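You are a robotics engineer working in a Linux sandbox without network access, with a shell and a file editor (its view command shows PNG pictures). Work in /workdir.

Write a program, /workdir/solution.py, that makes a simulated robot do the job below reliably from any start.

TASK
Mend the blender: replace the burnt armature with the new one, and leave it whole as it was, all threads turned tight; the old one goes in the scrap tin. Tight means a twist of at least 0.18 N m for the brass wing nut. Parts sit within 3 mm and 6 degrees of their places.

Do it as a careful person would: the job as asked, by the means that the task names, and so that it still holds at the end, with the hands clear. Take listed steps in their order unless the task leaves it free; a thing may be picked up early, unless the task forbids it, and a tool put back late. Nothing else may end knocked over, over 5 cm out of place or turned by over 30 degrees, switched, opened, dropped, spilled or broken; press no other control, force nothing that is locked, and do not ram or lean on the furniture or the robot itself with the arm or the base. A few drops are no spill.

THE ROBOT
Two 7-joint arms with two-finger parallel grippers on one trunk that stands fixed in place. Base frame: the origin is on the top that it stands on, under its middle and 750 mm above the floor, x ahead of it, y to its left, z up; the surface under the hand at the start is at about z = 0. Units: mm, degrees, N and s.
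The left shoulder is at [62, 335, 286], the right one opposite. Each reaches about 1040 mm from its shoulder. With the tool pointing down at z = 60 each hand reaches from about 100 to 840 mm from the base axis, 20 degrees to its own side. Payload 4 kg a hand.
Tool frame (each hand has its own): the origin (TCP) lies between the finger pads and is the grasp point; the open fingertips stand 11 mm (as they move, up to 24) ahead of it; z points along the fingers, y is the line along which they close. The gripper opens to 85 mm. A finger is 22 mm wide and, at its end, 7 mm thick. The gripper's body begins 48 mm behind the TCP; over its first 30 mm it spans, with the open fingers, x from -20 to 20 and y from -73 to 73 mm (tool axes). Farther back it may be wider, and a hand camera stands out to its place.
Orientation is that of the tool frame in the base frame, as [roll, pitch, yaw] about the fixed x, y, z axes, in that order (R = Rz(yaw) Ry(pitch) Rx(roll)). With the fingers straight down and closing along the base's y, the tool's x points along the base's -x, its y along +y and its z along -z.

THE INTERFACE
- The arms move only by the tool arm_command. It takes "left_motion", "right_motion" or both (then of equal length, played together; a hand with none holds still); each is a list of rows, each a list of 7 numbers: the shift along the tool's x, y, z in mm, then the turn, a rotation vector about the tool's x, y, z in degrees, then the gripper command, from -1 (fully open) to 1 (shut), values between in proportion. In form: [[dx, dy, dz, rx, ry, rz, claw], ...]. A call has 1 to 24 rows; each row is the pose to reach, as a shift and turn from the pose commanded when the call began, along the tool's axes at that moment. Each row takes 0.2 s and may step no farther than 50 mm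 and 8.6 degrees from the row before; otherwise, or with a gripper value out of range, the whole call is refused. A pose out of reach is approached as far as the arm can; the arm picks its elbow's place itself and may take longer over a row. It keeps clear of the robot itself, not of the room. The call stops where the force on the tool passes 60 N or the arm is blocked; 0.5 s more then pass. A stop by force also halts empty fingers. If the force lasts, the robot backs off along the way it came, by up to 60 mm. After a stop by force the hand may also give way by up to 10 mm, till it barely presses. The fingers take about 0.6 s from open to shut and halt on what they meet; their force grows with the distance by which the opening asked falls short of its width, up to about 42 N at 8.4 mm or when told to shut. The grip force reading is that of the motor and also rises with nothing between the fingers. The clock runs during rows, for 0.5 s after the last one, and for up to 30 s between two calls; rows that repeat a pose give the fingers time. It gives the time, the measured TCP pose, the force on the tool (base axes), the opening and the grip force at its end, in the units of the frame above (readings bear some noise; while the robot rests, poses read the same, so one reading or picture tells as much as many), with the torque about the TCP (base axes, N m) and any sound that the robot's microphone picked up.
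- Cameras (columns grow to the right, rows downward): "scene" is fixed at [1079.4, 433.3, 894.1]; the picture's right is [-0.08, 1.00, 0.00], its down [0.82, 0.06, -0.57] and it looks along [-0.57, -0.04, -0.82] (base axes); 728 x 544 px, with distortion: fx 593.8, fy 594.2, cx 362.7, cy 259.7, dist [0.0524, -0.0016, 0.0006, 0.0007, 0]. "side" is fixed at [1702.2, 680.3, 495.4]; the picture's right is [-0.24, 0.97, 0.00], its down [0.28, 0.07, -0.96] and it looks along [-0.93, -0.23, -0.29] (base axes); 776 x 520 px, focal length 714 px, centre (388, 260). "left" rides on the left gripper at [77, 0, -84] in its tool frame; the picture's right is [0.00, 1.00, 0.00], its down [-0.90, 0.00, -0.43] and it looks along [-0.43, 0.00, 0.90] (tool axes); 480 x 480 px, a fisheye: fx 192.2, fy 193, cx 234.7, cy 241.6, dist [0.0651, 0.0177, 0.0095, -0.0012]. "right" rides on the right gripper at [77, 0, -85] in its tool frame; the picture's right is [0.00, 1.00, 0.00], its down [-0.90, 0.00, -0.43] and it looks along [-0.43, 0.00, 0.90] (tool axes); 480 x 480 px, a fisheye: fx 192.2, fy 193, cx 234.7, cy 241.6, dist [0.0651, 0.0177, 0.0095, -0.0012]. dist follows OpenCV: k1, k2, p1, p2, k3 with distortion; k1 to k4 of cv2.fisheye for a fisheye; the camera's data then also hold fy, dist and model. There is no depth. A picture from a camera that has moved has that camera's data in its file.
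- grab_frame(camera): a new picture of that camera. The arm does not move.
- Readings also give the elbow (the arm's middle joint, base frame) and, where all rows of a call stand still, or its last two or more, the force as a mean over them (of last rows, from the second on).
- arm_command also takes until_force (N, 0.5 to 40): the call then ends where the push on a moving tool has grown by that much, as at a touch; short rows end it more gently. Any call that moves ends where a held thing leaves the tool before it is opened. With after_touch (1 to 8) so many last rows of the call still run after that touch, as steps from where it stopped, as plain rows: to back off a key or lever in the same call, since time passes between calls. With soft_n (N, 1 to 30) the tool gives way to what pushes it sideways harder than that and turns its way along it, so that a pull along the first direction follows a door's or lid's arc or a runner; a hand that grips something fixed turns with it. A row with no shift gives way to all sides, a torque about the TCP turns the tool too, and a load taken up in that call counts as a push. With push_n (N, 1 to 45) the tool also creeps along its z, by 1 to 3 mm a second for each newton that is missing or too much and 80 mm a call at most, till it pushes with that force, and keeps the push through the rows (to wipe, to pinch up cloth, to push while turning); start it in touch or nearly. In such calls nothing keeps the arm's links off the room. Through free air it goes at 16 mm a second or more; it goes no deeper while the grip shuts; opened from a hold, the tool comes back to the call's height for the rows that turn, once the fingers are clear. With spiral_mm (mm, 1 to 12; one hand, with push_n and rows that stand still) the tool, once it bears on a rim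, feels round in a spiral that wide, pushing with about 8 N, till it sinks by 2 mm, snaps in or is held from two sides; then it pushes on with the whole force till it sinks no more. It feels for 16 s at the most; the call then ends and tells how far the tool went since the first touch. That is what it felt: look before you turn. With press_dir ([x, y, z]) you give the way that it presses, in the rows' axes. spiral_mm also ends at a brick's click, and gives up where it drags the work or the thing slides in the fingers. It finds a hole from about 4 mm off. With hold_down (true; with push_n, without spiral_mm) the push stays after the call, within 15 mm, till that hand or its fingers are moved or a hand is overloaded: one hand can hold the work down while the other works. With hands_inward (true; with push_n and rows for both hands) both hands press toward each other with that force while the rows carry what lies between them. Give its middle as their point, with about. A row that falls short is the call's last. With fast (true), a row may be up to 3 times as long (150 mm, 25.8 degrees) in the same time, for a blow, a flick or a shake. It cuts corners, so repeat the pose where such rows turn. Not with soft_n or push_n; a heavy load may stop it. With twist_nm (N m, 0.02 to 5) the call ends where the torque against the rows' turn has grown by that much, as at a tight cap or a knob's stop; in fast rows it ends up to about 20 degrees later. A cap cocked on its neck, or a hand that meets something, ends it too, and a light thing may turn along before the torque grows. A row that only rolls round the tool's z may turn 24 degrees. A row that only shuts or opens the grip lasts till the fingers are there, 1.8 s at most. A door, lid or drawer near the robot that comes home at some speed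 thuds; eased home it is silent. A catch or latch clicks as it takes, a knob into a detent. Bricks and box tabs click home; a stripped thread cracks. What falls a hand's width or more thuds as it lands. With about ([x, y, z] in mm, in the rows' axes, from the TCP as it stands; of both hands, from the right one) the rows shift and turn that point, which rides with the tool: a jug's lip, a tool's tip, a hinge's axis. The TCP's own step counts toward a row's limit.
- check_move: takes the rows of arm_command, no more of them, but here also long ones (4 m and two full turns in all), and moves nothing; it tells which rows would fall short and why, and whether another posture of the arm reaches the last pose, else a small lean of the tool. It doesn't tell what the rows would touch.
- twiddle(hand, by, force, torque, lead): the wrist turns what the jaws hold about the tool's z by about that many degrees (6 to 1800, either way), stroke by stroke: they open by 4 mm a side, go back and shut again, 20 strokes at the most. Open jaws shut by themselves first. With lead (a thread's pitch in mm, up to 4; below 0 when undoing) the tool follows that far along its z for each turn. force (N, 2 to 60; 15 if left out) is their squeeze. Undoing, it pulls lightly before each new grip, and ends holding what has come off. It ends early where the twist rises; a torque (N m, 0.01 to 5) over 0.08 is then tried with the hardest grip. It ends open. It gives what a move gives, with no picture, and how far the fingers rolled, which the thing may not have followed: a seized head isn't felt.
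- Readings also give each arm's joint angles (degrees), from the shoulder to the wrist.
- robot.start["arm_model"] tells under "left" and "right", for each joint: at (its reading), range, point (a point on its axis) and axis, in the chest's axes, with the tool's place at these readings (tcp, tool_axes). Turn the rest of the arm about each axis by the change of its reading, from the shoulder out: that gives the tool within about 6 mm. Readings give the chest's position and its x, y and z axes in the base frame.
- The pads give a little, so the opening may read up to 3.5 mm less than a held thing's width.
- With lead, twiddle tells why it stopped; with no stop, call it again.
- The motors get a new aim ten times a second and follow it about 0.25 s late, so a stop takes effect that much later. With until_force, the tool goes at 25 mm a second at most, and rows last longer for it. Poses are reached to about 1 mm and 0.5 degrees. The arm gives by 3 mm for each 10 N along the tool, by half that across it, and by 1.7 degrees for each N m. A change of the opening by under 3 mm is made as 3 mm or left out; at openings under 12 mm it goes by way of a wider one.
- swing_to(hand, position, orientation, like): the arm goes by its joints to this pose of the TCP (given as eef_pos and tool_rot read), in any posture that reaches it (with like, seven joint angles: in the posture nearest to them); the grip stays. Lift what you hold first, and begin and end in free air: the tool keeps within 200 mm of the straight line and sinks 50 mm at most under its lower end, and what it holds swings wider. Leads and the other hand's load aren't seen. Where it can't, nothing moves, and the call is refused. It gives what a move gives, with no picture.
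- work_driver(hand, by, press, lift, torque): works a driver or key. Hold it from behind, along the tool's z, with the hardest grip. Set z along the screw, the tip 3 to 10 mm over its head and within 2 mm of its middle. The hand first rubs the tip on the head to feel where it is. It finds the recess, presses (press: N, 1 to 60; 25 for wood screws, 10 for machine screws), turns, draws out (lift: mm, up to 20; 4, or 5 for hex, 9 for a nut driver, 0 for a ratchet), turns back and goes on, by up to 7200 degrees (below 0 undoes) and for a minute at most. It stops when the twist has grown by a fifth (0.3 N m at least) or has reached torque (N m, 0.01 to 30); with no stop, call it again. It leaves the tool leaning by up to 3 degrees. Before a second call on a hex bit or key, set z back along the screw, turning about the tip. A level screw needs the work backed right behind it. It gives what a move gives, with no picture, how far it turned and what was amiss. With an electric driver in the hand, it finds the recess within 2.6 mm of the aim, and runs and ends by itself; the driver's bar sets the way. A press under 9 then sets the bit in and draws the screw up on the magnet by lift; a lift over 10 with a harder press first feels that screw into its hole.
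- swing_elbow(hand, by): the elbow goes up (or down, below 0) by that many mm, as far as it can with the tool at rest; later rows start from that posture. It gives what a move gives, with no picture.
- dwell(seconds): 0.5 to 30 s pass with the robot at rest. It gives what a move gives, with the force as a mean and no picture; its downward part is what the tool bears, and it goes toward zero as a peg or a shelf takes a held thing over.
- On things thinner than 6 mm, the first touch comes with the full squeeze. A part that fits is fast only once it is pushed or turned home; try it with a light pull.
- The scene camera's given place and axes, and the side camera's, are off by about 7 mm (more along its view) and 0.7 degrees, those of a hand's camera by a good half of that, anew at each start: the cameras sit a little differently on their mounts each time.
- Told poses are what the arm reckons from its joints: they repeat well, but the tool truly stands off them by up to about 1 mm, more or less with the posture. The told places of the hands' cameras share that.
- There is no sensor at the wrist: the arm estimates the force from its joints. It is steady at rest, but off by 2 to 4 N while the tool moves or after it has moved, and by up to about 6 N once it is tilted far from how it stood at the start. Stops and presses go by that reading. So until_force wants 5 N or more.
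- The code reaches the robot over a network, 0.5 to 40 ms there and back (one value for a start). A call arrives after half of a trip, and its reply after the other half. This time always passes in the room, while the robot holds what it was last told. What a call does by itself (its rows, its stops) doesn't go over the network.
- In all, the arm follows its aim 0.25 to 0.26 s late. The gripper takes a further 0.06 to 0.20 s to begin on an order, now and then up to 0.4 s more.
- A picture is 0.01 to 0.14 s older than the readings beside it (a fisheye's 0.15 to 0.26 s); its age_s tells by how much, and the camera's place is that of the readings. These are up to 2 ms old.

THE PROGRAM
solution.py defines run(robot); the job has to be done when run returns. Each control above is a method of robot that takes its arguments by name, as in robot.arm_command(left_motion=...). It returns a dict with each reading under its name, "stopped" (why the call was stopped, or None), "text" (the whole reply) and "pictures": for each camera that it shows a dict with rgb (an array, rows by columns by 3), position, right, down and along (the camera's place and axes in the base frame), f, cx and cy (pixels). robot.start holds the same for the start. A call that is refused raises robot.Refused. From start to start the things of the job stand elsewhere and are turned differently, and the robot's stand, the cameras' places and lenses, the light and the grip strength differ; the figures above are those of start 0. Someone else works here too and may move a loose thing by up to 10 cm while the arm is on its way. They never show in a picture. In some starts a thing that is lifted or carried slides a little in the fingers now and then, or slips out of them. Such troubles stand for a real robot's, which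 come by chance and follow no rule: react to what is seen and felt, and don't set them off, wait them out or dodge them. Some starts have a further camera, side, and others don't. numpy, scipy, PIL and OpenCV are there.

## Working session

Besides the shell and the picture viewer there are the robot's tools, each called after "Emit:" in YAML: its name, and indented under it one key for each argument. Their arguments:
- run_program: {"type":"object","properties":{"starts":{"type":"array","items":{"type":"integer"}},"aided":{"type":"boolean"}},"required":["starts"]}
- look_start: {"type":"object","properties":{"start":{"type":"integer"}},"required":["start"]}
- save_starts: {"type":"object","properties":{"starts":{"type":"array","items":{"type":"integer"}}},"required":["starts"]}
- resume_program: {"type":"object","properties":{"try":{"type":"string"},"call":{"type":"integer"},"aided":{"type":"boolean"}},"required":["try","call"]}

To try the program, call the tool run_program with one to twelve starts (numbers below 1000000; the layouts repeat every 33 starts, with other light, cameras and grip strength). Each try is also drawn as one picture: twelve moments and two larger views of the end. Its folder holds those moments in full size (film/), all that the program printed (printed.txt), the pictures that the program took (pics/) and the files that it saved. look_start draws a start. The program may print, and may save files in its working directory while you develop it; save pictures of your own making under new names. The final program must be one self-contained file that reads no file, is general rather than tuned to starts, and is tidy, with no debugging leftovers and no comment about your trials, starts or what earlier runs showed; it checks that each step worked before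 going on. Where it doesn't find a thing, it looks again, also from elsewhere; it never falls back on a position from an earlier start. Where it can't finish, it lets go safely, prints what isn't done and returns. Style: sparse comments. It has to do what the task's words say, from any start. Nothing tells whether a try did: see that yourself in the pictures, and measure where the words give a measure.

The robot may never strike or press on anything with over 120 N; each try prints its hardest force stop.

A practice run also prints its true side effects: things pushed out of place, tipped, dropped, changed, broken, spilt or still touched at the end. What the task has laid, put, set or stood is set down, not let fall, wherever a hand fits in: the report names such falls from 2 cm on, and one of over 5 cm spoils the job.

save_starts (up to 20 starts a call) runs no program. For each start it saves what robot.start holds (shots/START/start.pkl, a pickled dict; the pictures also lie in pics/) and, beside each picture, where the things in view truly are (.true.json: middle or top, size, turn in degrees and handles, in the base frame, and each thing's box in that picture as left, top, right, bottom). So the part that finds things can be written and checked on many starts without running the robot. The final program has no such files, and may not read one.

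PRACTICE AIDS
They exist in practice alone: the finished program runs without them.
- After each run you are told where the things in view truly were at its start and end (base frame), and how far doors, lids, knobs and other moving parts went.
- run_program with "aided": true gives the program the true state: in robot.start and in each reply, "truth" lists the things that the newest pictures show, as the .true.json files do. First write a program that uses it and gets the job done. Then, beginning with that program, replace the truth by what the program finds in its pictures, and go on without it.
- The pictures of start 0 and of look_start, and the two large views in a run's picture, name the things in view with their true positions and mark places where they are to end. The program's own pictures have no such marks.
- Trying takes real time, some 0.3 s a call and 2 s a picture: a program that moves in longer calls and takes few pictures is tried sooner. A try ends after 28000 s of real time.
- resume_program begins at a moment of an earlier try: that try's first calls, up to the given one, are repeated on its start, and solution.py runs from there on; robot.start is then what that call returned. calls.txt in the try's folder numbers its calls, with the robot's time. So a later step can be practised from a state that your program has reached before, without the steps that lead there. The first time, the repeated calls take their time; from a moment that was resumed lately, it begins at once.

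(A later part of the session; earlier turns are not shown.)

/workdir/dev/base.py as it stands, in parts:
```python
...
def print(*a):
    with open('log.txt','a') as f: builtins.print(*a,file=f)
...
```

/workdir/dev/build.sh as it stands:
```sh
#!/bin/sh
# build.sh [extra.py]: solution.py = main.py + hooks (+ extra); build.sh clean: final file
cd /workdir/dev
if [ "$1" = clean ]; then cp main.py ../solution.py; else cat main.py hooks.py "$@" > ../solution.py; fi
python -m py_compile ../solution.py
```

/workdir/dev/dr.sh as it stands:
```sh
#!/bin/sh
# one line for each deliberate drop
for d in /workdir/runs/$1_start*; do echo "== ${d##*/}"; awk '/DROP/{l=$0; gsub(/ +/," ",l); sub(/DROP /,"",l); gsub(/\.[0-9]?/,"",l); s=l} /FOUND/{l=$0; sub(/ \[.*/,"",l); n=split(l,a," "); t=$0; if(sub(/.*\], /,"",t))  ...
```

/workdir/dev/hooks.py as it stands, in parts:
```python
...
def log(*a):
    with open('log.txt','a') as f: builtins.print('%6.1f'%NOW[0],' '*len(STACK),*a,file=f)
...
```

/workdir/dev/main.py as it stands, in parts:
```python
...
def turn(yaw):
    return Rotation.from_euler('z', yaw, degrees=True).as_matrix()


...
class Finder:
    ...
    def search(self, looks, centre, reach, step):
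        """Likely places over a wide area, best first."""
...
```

Emit:
run_program:
  starts: [4,7,8,9,10,12,15,16,20,24,26,27]
  aided: true

```text
start 4: the program ran to its end; ended at 1870 s after 961 calls; force stops 0; side effects: none; picture: runs/034_start4/film.png
truly, at the start (base frame, mm): new armature middle [455.0, 280.0, 78.0], turned 85.0 degrees; cream cooling fan middle [595.0, 494.0, 106.0], turned 45.0 degrees; top bracket middle [595.0, 494.0, 108.0], turned 45.0 degrees; red water slinger middle [595.0, 494.0, 138.0], turned 45.0 degrees; black jar coupler middle [595.0, 494.0, 155.0], turned 45.0 degrees; brass wing nut middle [571.0, 470.0, 132.0], turned 45.0 degrees; brass wing nut middle [619.0, 518.0, 132.0], turned 45.0 degrees; burnt armature middle [595.0, 494.0, 90.0], turned 45.0 degrees; mixer tray top [771.0, 657.0, 4.0], turned 45.0 degrees; wooden armature block middle [455.0, 280.0, 12.0], turned 85.0 degrees
truly, at the end (base frame, mm): new armature middle [595.0, 494.0, 90.0], turned 84.0 degrees; cream cooling fan middle [595.0, 495.0, 106.0], turned 16.0 degrees; top bracket middle [595.0, 494.0, 108.0], turned 45.0 degrees; red water slinger middle [595.0, 494.0, 138.0], turned -171.0 degrees; black jar coupler middle [596.0, 495.0, 155.0], turned 45.0 degrees; brass wing nut middle [570.0, 470.0, 132.0], turned 180.0 degrees; brass wing nut middle [619.0, 518.0, 132.0], turned -175.0 degrees; burnt armature middle [754.0, 653.0, 52.0], turned 58.0 degrees; mixer tray top [771.0, 657.0, 4.0], turned 45.0 degrees; blender motor frame middle [595.0, 494.0, 69.0], turned 45.0 degrees; blender leaflet middle [525.0, 721.0, 133.0], turned 37.0 degrees; scrap tin middle [771.0, 657.0, 40.0], turned 45.0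 degrees; wooden armature block middle [455.0, 280.0, 12.0], turned 85.0 degrees
The blender is mended.

start 7: the program ran to its end; ended at 1450 s after 710 calls; force stops 0; side effects: mixer nut on the floor; picture: runs/034_start7/film.png
truly, at the start (base frame, mm): new armature middle [428.0, 310.0, 78.0], turned 58.0 degrees; cream cooling fan middle [595.0, 494.0, 106.0], turned 45.0 degrees; top bracket middle [595.0, 494.0, 108.0], turned 45.0 degrees; red water slinger middle [595.0, 494.0, 138.0], turned 45.0 degrees; black jar coupler middle [595.0, 494.0, 155.0], turned 45.0 degrees; brass wing nut middle [571.0, 470.0, 132.0], turned 45.0 degrees; brass wing nut middle [619.0, 518.0, 132.0], turned 45.0 degrees; burnt armature middle [595.0, 494.0, 90.0], turned 45.0 degrees; mixer tray top [771.0, 657.0, 4.0], turned 45.0 degrees; blender leaflet middle [437.0, 699.0, 133.0], turned 49.0 degrees; blender motor frame middle [595.0, 494.0, 69.0], turned 45.0 degrees; wooden armature block middle [428.0, 310.0, 12.0], turned 58.0 degrees
truly, at the end (base frame, mm): new armature middle [595.0, 494.0, 90.0], turned 57.0 degrees; cream cooling fan middle [596.0, 494.0, 106.0], turned 25.0 degrees; top bracket middle [595.0, 494.0, 108.0], turned -135.0 degrees; red water slinger middle [467.0, 430.0, 5.0], turned -45.0 degrees; black jar coupler middle [649.0, 388.0, 12.0], turned 29.0 degrees; brass wing nut middle [550.0, 349.0, 8.0], turned -50.0 degrees; brass wing nut middle [1749.0, 955.0, -742.0], turned -33.0 degrees; burnt armature middle [748.0, 654.0, 54.0], turned 63.0 degrees; mixer tray top [768.0, 656.0, 4.0], turned 47.0 degrees; blender motor frame middle [595.0, 494.0, 69.0], turned 45.0 degrees; blender leaflet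 middle [434.0, 702.0, 133.0], turned 48.0 degrees; scrap tin middle [768.0, 656.0, 40.0], turned 47.0 degrees; wooden armature block middle [428.0, 310.0, 12.0], turned 58.0 degrees
Stopped: lost. Not done: fit the second wing nut; fit the first wing nut; fit the water slinger; fit the jar coupler.

start 8: the program ran to its end; ended at 2054 s after 1004 calls; force stops 0; side effects: mixer coupler on the floor; picture: runs/034_start8/film.png
truly, at the start (base frame, mm): new armature middle [409.0, 376.0, 78.0], turned 58.0 degrees; cream cooling fan middle [595.0, 494.0, 106.0], turned 45.0 degrees; top bracket middle [595.0, 494.0, 108.0], turned 45.0 degrees; red water slinger middle [595.0, 494.0, 138.0], turned 45.0 degrees; black jar coupler middle [595.0, 494.0, 155.0], turned 45.0 degrees; brass wing nut middle [571.0, 470.0, 132.0], turned 45.0 degrees; brass wing nut middle [619.0, 518.0, 132.0], turned 45.0 degrees; burnt armature middle [595.0, 494.0, 90.0], turned 45.0 degrees; mixer tray top [771.0, 657.0, 4.0], turned 45.0 degrees; blender leaflet middle [456.0, 741.0, 133.0], turned 25.0 degrees; blender motor frame middle [595.0, 494.0, 69.0], turned 45.0 degrees; wooden armature block middle [409.0, 376.0, 12.0], turned 58.0 degrees; scrap tin middle [771.0, 657.0, 40.0], turned 45.0 degrees
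truly, at the end (base frame, mm): 
Stopped: lost. Not done: fit the jar coupler.

start 9: the program ran to its end; ended at 1114 s after 554 calls; force stops 0; side effects: none; picture: runs/034_start9/film.png
truly, at the start (base frame, mm): new armature middle [459.0, 257.0, 78.0], turned 31.0 degrees; cream cooling fan middle [595.0, 494.0, 106.0], turned 45.0 degrees; top bracket middle [595.0, 494.0, 108.0], turned 45.0 degrees; red water slinger middle [595.0, 494.0, 138.0], turned 45.0 degrees; black jar coupler middle [595.0, 494.0, 155.0], turned 45.0 degrees; brass wing nut middle [571.0, 470.0, 132.0], turned 45.0 degrees; brass wing nut middle [619.0, 518.0, 132.0], turned 45.0 degrees; burnt armature middle [595.0, 494.0, 90.0], turned 45.0 degrees; mixer tray top [771.0, 657.0, 4.0], turned 45.0 degrees; blender leaflet middle [465.0, 698.0, 133.0], turned 55.0 degrees; blender motor frame middle [595.0, 494.0, 69.0], turned 45.0 degrees; wooden armature block middle [459.0, 257.0, 12.0], turned 31.0 degrees
truly, at the end (base frame, mm): new armature middle [594.0, 494.0, 90.0], turned 32.0 degrees; cream cooling fan middle [594.0, 494.0, 106.0], turned 179.0 degrees; top bracket middle [292.0, 502.0, 24.0], turned 58.0 degrees; red water slinger middle [563.0, 383.0, 5.0], turned 113.0 degrees; black jar coupler middle [655.0, 394.0, 12.0], turned -44.0 degrees; brass wing nut middle [490.0, 394.0, 8.0], turned -55.0 degrees; brass wing nut middle [608.0, 325.0, 8.0], turned -13.0 degrees; burnt armature middle [746.0, 655.0, 56.0], turned 59.0 degrees; mixer tray top [770.0, 657.0, 4.0], turned 46.0 degrees; blender motor frame middle [595.0, 494.0, 69.0], turned 45.0 degrees; blender leaflet middle [465.0, 698.0, 133.0], turned 55.0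 degrees; scrap tin middle [770.0, 657.0, 40.0], turned 46.0 degrees; wooden armature block middle [458.0, 257.0, 12.0], turned 31.0 degrees
Stopped: lost. Not done: fit the top bracket; fit the second wing nut; fit the first wing nut; fit the water slinger; fit the jar coupler.

start 10: the program ran to its end; ended at 2027 s after 979 calls; force stops 0; side effects: mixer coupler on the floor; picture: runs/034_start10/film.png
truly, at the start (base frame, mm): new armature middle [471.0, 243.0, 78.0], turned 60.0 degrees; cream cooling fan middle [595.0, 494.0, 106.0], turned 45.0 degrees; top bracket middle [595.0, 494.0, 108.0], turned 45.0 degrees; red water slinger middle [595.0, 494.0, 138.0], turned 45.0 degrees; black jar coupler middle [595.0, 494.0, 155.0], turned 45.0 degrees; brass wing nut middle [571.0, 470.0, 132.0], turned 45.0 degrees; brass wing nut middle [619.0, 518.0, 132.0], turned 45.0 degrees; burnt armature middle [595.0, 494.0, 90.0], turned 45.0 degrees; mixer tray top [771.0, 657.0, 4.0], turned 45.0 degrees; wooden armature block middle [471.0, 243.0, 12.0], turned 60.0 degrees; blender motor frame middle [595.0, 494.0, 69.0], turned 45.0 degrees; blender leaflet middle [430.0, 780.0, 133.0], turned 52.0 degrees
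truly, at the end (base frame, mm): new armature middle [595.0, 495.0, 90.0], turned 58.0 degrees; cream cooling fan middle [595.0, 495.0, 106.0], turned 66.0 degrees; top bracket middle [595.0, 495.0, 108.0], turned 45.0 degrees; red water slinger middle [595.0, 494.0, 138.0], turned 23.0 degrees; black jar coupler middle [182.0, -107.0, -734.0], turned 166.0 degrees; brass wing nut middle [571.0, 470.0, 132.0], turned 39.0 degrees; brass wing nut middle [619.0, 518.0, 132.0], turned -139.0 degrees; burnt armature middle [755.0, 652.0, 51.0], turned 39.0 degrees; mixer tray top [771.0, 657.0, 4.0], turned 46.0 degrees; blender motor frame middle [595.0, 494.0, 69.0], turned 45.0 degrees; scrap tin middle [771.0, 657.0, 40.0], turned 46.0 degrees; blender leaflet middle [430.0, 780.0, 133.0], turned 52.0 degrees; wooden armature block middle [471.0, 243.0, 12.0], turned 60.0 degrees
Stopped: lost. Not done: fit the jar coupler.

start 12: the program ran to its end; ended at 1965 s after 1001 calls; force stops 0; side effects: mixer fan on the floor; picture: runs/034_start12/film.png
truly, at the start (base frame, mm): new armature middle [425.0, 360.0, 78.0], turned 69.0 degrees; cream cooling fan middle [595.0, 494.0, 106.0], turned 45.0 degrees; top bracket middle [595.0, 494.0, 108.0], turned 45.0 degrees; red water slinger middle [595.0, 494.0, 138.0], turned 45.0 degrees; black jar coupler middle [595.0, 494.0, 155.0], turned 45.0 degrees; brass wing nut middle [571.0, 470.0, 132.0], turned 45.0 degrees; brass wing nut middle [619.0, 518.0, 132.0], turned 45.0 degrees; burnt armature middle [595.0, 494.0, 90.0], turned 45.0 degrees; mixer tray top [771.0, 657.0, 4.0], turned 45.0 degrees; blender leaflet middle [434.0, 691.0, 133.0], turned 30.0 degrees; blender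 motor frame middle [595.0, 494.0, 69.0], turned 45.0 degrees; wooden armature block middle [425.0, 360.0, 12.0], turned 69.0 degrees
truly, at the end (base frame, mm): new armature middle [595.0, 494.0, 90.0], turned 68.0 degrees; cream cooling fan middle [1121.0, 486.0, -740.0], turned -19.0 degrees; top bracket middle [595.0, 494.0, 108.0], turned 44.0 degrees; red water slinger middle [595.0, 494.0, 138.0], turned 105.0 degrees; black jar coupler middle [596.0, 494.0, 155.0], turned -161.0 degrees; brass wing nut middle [571.0, 470.0, 132.0], turned -179.0 degrees; brass wing nut middle [619.0, 518.0, 132.0], turned 10.0 degrees; burnt armature middle [749.0, 653.0, 54.0], turned 59.0 degrees; mixer tray top [770.0, 656.0, 4.0], turned 47.0 degrees; blender motor frame middle [595.0, 494.0, 69.0], turned 45.0 degrees; blender leaflet middle [434.0, 691.0, 133.0], turned 30.0 degrees; scrap tin middle [770.0, 656.0, 40.0], turned 47.0 degrees; wooden armature block middle [422.0, 361.0, 12.0], turned 68.0 degrees
The blender is mended.

start 15: the program ran to its end; ended at 2039 s after 1005 calls; force stops 0; side effects: none; picture: runs/034_start15/film.png
truly, at the start (base frame, mm): new armature middle [400.0, 338.0, 78.0], turned 79.0 degrees; cream cooling fan middle [595.0, 494.0, 106.0], turned 45.0 degrees; top bracket middle [595.0, 494.0, 108.0], turned 45.0 degrees; red water slinger middle [595.0, 494.0, 138.0], turned 45.0 degrees; black jar coupler middle [595.0, 494.0, 155.0], turned 45.0 degrees; brass wing nut middle [571.0, 470.0, 132.0], turned 45.0 degrees; brass wing nut middle [619.0, 518.0, 132.0], turned 45.0 degrees; burnt armature middle [595.0, 494.0, 90.0], turned 45.0 degrees; mixer tray top [771.0, 657.0, 4.0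], turned 45.0 degrees; blender leaflet middle [385.0, 612.0, 133.0], turned 45.0 degrees; blender motor frame middle [595.0, 494.0, 69.0], turned 45.0 degrees; wooden armature block middle [400.0, 338.0, 12.0], turned 79.0 degrees
truly, at the end (base frame, mm): new armature middle [595.0, 495.0, 90.0], turned 79.0 degrees; cream cooling fan middle [596.0, 495.0, 106.0], turned 23.0 degrees; top bracket middle [595.0, 495.0, 108.0], turned 45.0 degrees; red water slinger middle [595.0, 495.0, 138.0], turned 40.0 degrees; black jar coupler middle [595.0, 495.0, 155.0], turned 38.0 degrees; brass wing nut middle [571.0, 470.0, 132.0], turned -132.0 degrees; brass wing nut middle [619.0, 518.0, 132.0], turned 40.0 degrees; burnt armature middle [756.0, 649.0, 51.0], turned 54.0 degrees; mixer tray top [771.0, 656.0, 4.0], turned 45.0 degrees; blender motor frame middle [595.0, 494.0, 69.0], turned 45.0 degrees; blender leaflet middle [385.0, 612.0, 133.0], turned 45.0 degrees; scrap tin middle [771.0, 656.0, 40.0], turned 45.0 degrees; wooden armature block middle [383.0, 324.0, 12.0], turned 93.0 degrees
The blender is mended.

start 16: the program ran to its end; ended at 1893 s after 1000 calls; force stops 0; side effects: mixer slinger on the floor; picture: runs/034_start16/film.png
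truly, at the start (base frame, mm): new armature middle [471.0, 243.0, 78.0], turned 60.0 degrees; cream cooling fan middle [595.0, 494.0, 106.0], turned 45.0 degrees; top bracket middle [595.0, 494.0, 108.0], turned 45.0 degrees; red water slinger middle [595.0, 494.0, 138.0], turned 45.0 degrees; black jar coupler middle [595.0, 494.0, 155.0], turned 45.0 degrees; brass wing nut middle [571.0, 470.0, 132.0], turned 45.0 degrees; brass wing nut middle [619.0, 518.0, 132.0], turned 45.0 degrees; burnt armature middle [595.0, 494.0, 90.0], turned 45.0 degrees; mixer tray top [771.0, 657.0, 4.0], turned 45.0 degrees; wooden armature block middle [471.0, 243.0, 12.0], turned 60.0 degrees; blender leaflet middle [508.0, 728.0, 133.0], turned 31.0 degrees; blender motor frame middle [595.0, 494.0, 69.0], turned 45.0 degrees
truly, at the end (base frame, mm): new armature middle [595.0, 495.0, 90.0], turned 58.0 degrees; cream cooling fan middle [595.0, 495.0, 106.0], turned 31.0 degrees; top bracket middle [595.0, 495.0, 108.0], turned 45.0 degrees; red water slinger middle [1491.0, 627.0, -737.0], turned -32.0 degrees; black jar coupler middle [654.0, 395.0, 12.0], turned -45.0 degrees; brass wing nut middle [571.0, 470.0, 132.0], turned 39.0 degrees; brass wing nut middle [619.0, 519.0, 132.0], turned 58.0 degrees; burnt armature middle [749.0, 658.0, 52.0], turned 43.0 degrees; mixer tray top [765.0, 658.0, 4.0], turned 44.0 degrees; blender motor frame middle [595.0, 495.0, 69.0], turned 45.0 degrees; blender leaflet middle [508.0, 728.0, 133.0], turned 31.0 degrees; scrap tin middle [765.0, 658.0, 40.0], turned 44.0 degrees; wooden armature block middle [470.0, 243.0, 12.0], turned 60.0 degrees
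Stopped: lost. Not done: fit the water slinger; fit the jar coupler.

start 20: the program ran to its end; ended at 1594 s after 852 calls; force stops 0; side effects: none; picture: runs/034_start20/film.png
truly, at the start (base frame, mm): new armature middle [518.0, 237.0, 78.0], turned 41.0 degrees; cream cooling fan middle [595.0, 494.0, 106.0], turned 45.0 degrees; top bracket middle [595.0, 494.0, 108.0], turned 45.0 degrees; red water slinger middle [595.0, 494.0, 138.0], turned 45.0 degrees; black jar coupler middle [595.0, 494.0, 155.0], turned 45.0 degrees; brass wing nut middle [571.0, 470.0, 132.0], turned 45.0 degrees; brass wing nut middle [619.0, 518.0, 132.0], turned 45.0 degrees; burnt armature middle [595.0, 494.0, 90.0], turned 45.0 degrees; mixer tray top [771.0, 657.0, 4.0], turned 45.0 degrees; blender leaflet middle [337.0, 663.0, 133.0], turned 66.0 degrees; blender motor frame middle [595.0, 494.0, 69.0], turned 45.0 degrees; wooden armature block middle [518.0, 237.0, 12.0], turned 41.0 degrees
truly, at the end (base frame, mm): new armature middle [595.0, 495.0, 90.0], turned 39.0 degrees; cream cooling fan middle [595.0, 494.0, 106.0], turned 43.0 degrees; top bracket middle [595.0, 494.0, 108.0], turned 46.0 degrees; red water slinger middle [595.0, 494.0, 138.0], turned 165.0 degrees; black jar coupler middle [595.0, 495.0, 156.0], turned 162.0 degrees; brass wing nut middle [571.0, 470.0, 132.0], turned -172.0 degrees; brass wing nut middle [619.0, 518.0, 132.0], turned 59.0 degrees; burnt armature middle [750.0, 659.0, 53.0], turned 55.0 degrees; mixer tray top [769.0, 657.0, 4.0], turned 44.0 degrees; blender motor frame middle [595.0, 494.0, 69.0], turned 45.0 degrees; scrap tin middle [769.0, 657.0, 40.0], turned 44.0 degrees;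 blender leaflet middle [337.0, 663.0, 133.0], turned 66.0 degrees; wooden armature block middle [517.0, 237.0, 12.0], turned 41.0 degrees
The blender is mended.

start 24: the program ran to its end; ended at 2154 s after 1088 calls; force stops 0; side effects: mixer nut on the floor; picture: runs/034_start24/film.png
truly, at the start (base frame, mm): new armature middle [327.0, 400.0, 78.0], turned 73.0 degrees; cream cooling fan middle [595.0, 494.0, 106.0], turned 45.0 degrees; top bracket middle [595.0, 494.0, 108.0], turned 45.0 degrees; red water slinger middle [595.0, 494.0, 138.0], turned 45.0 degrees; black jar coupler middle [595.0, 494.0, 155.0], turned 45.0 degrees; brass wing nut middle [571.0, 470.0, 132.0], turned 45.0 degrees; brass wing nut middle [619.0, 518.0, 132.0], turned 45.0 degrees; burnt armature middle [595.0, 494.0, 90.0], turned 45.0 degrees; mixer tray top [771.0, 657.0, 4.0], turned 45.0 degrees; blender leaflet middle [495.0, 697.0, 133.0], turned 47.0 degrees; blender motor frame middle [595.0, 494.0, 69.0], turned 45.0 degrees; wooden armature block middle [327.0, 400.0, 12.0], turned 73.0 degrees
truly, at the end (base frame, mm): new armature middle [595.0, 495.0, 90.0], turned 74.0 degrees; cream cooling fan middle [515.0, 563.0, 12.0], turned -148.0 degrees; top bracket middle [595.0, 495.0, 108.0], turned 45.0 degrees; red water slinger middle [595.0, 495.0, 138.0], turned -8.0 degrees; black jar coupler middle [596.0, 495.0, 155.0], turned 76.0 degrees; brass wing nut middle [2825.0, 656.0, -744.0], turned 132.0 degrees; brass wing nut middle [619.0, 519.0, 132.0], turned -128.0 degrees; burnt armature middle [750.0, 654.0, 54.0], turned 45.0 degrees; mixer tray top [770.0, 656.0, 4.0], turned 46.0 degrees; blender motor frame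 middle [595.0, 495.0, 69.0], turned 45.0 degrees; blender leaflet middle [495.0, 697.0, 133.0], turned 47.0 degrees; scrap tin middle [770.0, 656.0, 40.0], turned 46.0 degrees; wooden armature block middle [326.0, 400.0, 12.0], turned 73.0 degrees
The blender is mended.

start 26: the program ran to its end; ended at 1681 s after 874 calls; force stops 0; side effects: none; picture: runs/034_start26/film.png
truly, at the start (base frame, mm): new armature middle [553.0, 302.0, 78.0], turned 42.0 degrees; cream cooling fan middle [595.0, 494.0, 106.0], turned 45.0 degrees; top bracket middle [595.0, 494.0, 108.0], turned 45.0 degrees; red water slinger middle [595.0, 494.0, 138.0], turned 45.0 degrees; black jar coupler middle [595.0, 494.0, 155.0], turned 45.0 degrees; brass wing nut middle [571.0, 470.0, 132.0], turned 45.0 degrees; brass wing nut middle [619.0, 518.0, 132.0], turned 45.0 degrees; burnt armature middle [595.0, 494.0, 90.0], turned 45.0 degrees; mixer tray top [771.0, 657.0, 4.0], turned 45.0 degrees; blender leaflet middle [378.0, 655.0, 133.0], turned 36.0 degrees; blender motor frame middle [595.0, 494.0, 69.0], turned 45.0 degrees; wooden armature block middle [553.0, 302.0, 12.0], turned 42.0 degrees
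truly, at the end (base frame, mm): new armature middle [595.0, 494.0, 90.0], turned 41.0 degrees; cream cooling fan middle [596.0, 494.0, 106.0], turned 54.0 degrees; top bracket middle [595.0, 494.0, 108.0], turned 45.0 degrees; red water slinger middle [596.0, 494.0, 138.0], turned -7.0 degrees; black jar coupler middle [596.0, 495.0, 155.0], turned -34.0 degrees; brass wing nut middle [571.0, 470.0, 132.0], turned 4.0 degrees; brass wing nut middle [619.0, 518.0, 132.0], turned 49.0 degrees; burnt armature middle [748.0, 657.0, 54.0], turned 38.0 degrees; mixer tray top [768.0, 657.0, 4.0], turned 45.0 degrees; blender motor frame middle [595.0, 494.0, 69.0], turned 45.0 degrees; blender leaflet middle [378.0, 655.0, 133.0], turned 36.0 degrees; wooden armature block middle [552.0, 302.0, 12.0], turned 42.0 degrees; scrap tin middle [768.0, 657.0, 40.0], turned 45.0 degrees
The blender is mended.

start 27: the program ran to its end; ended at 1662 s after 844 calls; force stops 0; side effects: mixer slinger on the floor; picture: runs/034_start27/film.png
truly, at the start (base frame, mm): new armature middle [372.0, 352.0, 78.0], turned 73.0 degrees; cream cooling fan middle [595.0, 494.0, 106.0], turned 45.0 degrees; top bracket middle [595.0, 494.0, 108.0], turned 45.0 degrees; red water slinger middle [595.0, 494.0, 138.0], turned 45.0 degrees; black jar coupler middle [595.0, 494.0, 155.0], turned 45.0 degrees; brass wing nut middle [571.0, 470.0, 132.0], turned 45.0 degrees; brass wing nut middle [619.0, 518.0, 132.0], turned 45.0 degrees; burnt armature middle [595.0, 494.0, 90.0], turned 45.0 degrees; mixer tray top [771.0, 657.0, 4.0], turned 45.0 degrees; blender leaflet middle [348.0, 661.0, 133.0], turned 44.0 degrees; wooden armature block middle [372.0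, 352.0, 12.0], turned 73.0 degrees; blender motor frame middle [595.0, 494.0, 69.0], turned 45.0 degrees
truly, at the end (base frame, mm): new armature middle [595.0, 495.0, 90.0], turned 75.0 degrees; cream cooling fan middle [595.0, 494.0, 106.0], turned 111.0 degrees; top bracket middle [595.0, 495.0, 108.0], turned 45.0 degrees; red water slinger middle [961.0, -14.0, -745.0], turned -42.0 degrees; black jar coupler middle [513.0, 574.0, 12.0], turned 150.0 degrees; brass wing nut middle [570.0, 471.0, 132.0], turned 56.0 degrees; brass wing nut middle [618.0, 519.0, 132.0], turned 55.0 degrees; burnt armature middle [749.0, 653.0, 54.0], turned 56.0 degrees; mixer tray top [771.0, 657.0, 4.0], turned 45.0 degrees; blender motor frame middle [594.0, 495.0, 69.0], turned 45.0 degrees; blender leaflet middle [348.0, 661.0, 133.0], turned 44.0 degrees; wooden armature block middle [371.0, 352.0, 12.0], turned 73.0 degrees; scrap tin middle [771.0, 657.0, 40.0], turned 45.0 degrees
Stopped: lost. Not done: fit the water slinger; fit the jar coupler.
```

```bash
cd /workdir/dev && ./dr.sh 034 > /tmp/dr.txt; echo "drops: $(grep -c '\[.*=>' /tmp/dr.txt)  ok: $(grep -c '\[.*=> ok' /tmp/dr.txt)"; grep -v "=> ok" /tmp/dr.txt | grep -B1 FAILED | grep -v '^--' | cut -c1-200; grep -n "force on the tool\|leant\|blocked" ../runs/034_start*/log.txt | sed 's/  */ /g' | cut -c1-200 | head -5
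cat > t55.py <<'E'
import re,glob,numpy as np
from main import turn
R=[]
for d in glob.glob('/workdir/runs/03[34]_start*')+glob.glob('/workdir/runs/02[36]_start*'):
    last=None
    for l in open(d+'/log.txt'):
        if 'DROP' in l and 'topple' not in l: last=(np.array(re.search(r'\[(.*)\]',l)[1].split(),float)-[595,494,0])@turn(45)
        if 'RESULT' in l and last is not None:
            R.append([*last,'FAILED' in l,'FAILED' in l and ('-7' in l or '[]' in l)]); last=None
R=np.array(R); r=np.hypot(R[:,0],R[:,1])
for n,m in [('centre',r<3),('3-45',(r>=3)&(r<45)),('45-75',(r>=45)&(r<75)),('edge side high',(r>=75)&(R[:,1]<-50)&(R[:,2]>100)),('other high',(r>=75)&(R[:,1]>=-50)&(R[:,2]>100)),('low',(r>=75)&(R[:,2]<=100))]: print(n,m.sum(),R[m,3].sum(),R[m,4].sum())
E
python t55.py
```

```text
drops: 128  ok: 119
== 034_start10
 77 coupler park [610 468 200 ] => FAILED coupler the coupler is nowhere to be seen [([182, -107, -734], 89)]
== 034_start12
 904 fan put_on [594 494 206 ] => FAILED fan the fan is nowhere to be seen [([1121, 486, -740], 0)]
== 034_start16
 111 slinger lift_off [595 494 200 ] => FAILED slinger the slinger is nowhere to be seen [([1491, 627, -737], 90)]
== 034_start24
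 768 fan put_on [594 495 206] => FAILED fan the fan is nowhere to be seen [([600, 530, 96], 139)]
1521 first nut insert [569 471 186] 90 90 0 => FAILED first nut the first nut is nowhere to be seen [([2825, 656, -744], 90), ([619, 519, 132], 0)]
== 034_start27
 143 slinger park [626 436 200 ] => FAILED slinger the slinger is nowhere to be seen [([961, -14, -745], 180)]
== 034_start7
 584 second nut park [614 329 200 ] => FAILED second nut the second nut is nowhere to be seen [([550, 349, 8], 0), ([1749, 955, -742], 0)]
== 034_start8
 77 coupler park [619 452 200 ] => FAILED coupler the coupler is nowhere to be seen []
== 034_start9
 697 bracket park [414 391 228 ] 80 180 => FAILED bracket the hand cannot get at the bracket [([292, 502, 24], 180)]
centre 86 7.0 4.0
3-45 67 14.0 8.0
45-75 17 5.0 2.0
edge side high 49 7.0 5.0
other high 81 9.0 3.0
low 112 6.0 0.0
```

```bash
cd /workdir/dev; cp main.py main_v7.py; ./build.sh clean && cd .. && wc -l solution.py && grep -n "open(\|pickle\|truth\|print(" solution.py; awk 'length>120{print FNR": "length}' solution.py; grep -n "#" solution.py | cut -c1-150
```

```text
1366 solution.py
1362:        print('The blender is mended.')
1364:        print(f'Stopped: {trouble}. Not done: {"; ".join(name for name, _, _ in steps)}.')
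23:MAX_LEAN = 62  # with the camera on top, the gripper's body then still clears the bench
24:OUTWARD = 38  # with a leaned wrist farther round to the side, the elbow swings out into unseen room
25:SLIDE = 17  # a part may hang this much lower in the fingers than it was gripped
26:LIGHT, FIRM = 2.5, 9  # by how much the opening asked falls short of a part's width
30:WING_LEAD = 22.5  # the fingers then lie on flats of the nut's hub and against its wings
31:TIGHT_NM = 0.55  # well over the 0.18 N m asked, as the wrist's estimate is rough
42:# Geometry
120:# Colours, from log ratios that are zero on the bench's wood: red R/G, yellow G/B, bright G
186:# The things: a look is a colour and convex pieces, drawn in order, with a margin that lacks the colour
203:# seat: height of the part's foot on the motor; grip: height of the TCP over that foot
263:        self.rest = kind  # the way it stands or lies
266:        self.lift = 0.0  # how far a nut has come up its thread
267:        self.loose = False  # it has been off the motor
606:        self.shifts = 0  # how often the motor was found out of its place
607:        self.offsets = []  # where along the tool's x the parts are seen as they come off the motor
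616:    # Looking
801:    # Planning
907:    # Moving
1047:    # Stray parts
1118:    # Taking apart
1245:    # Putting together
```

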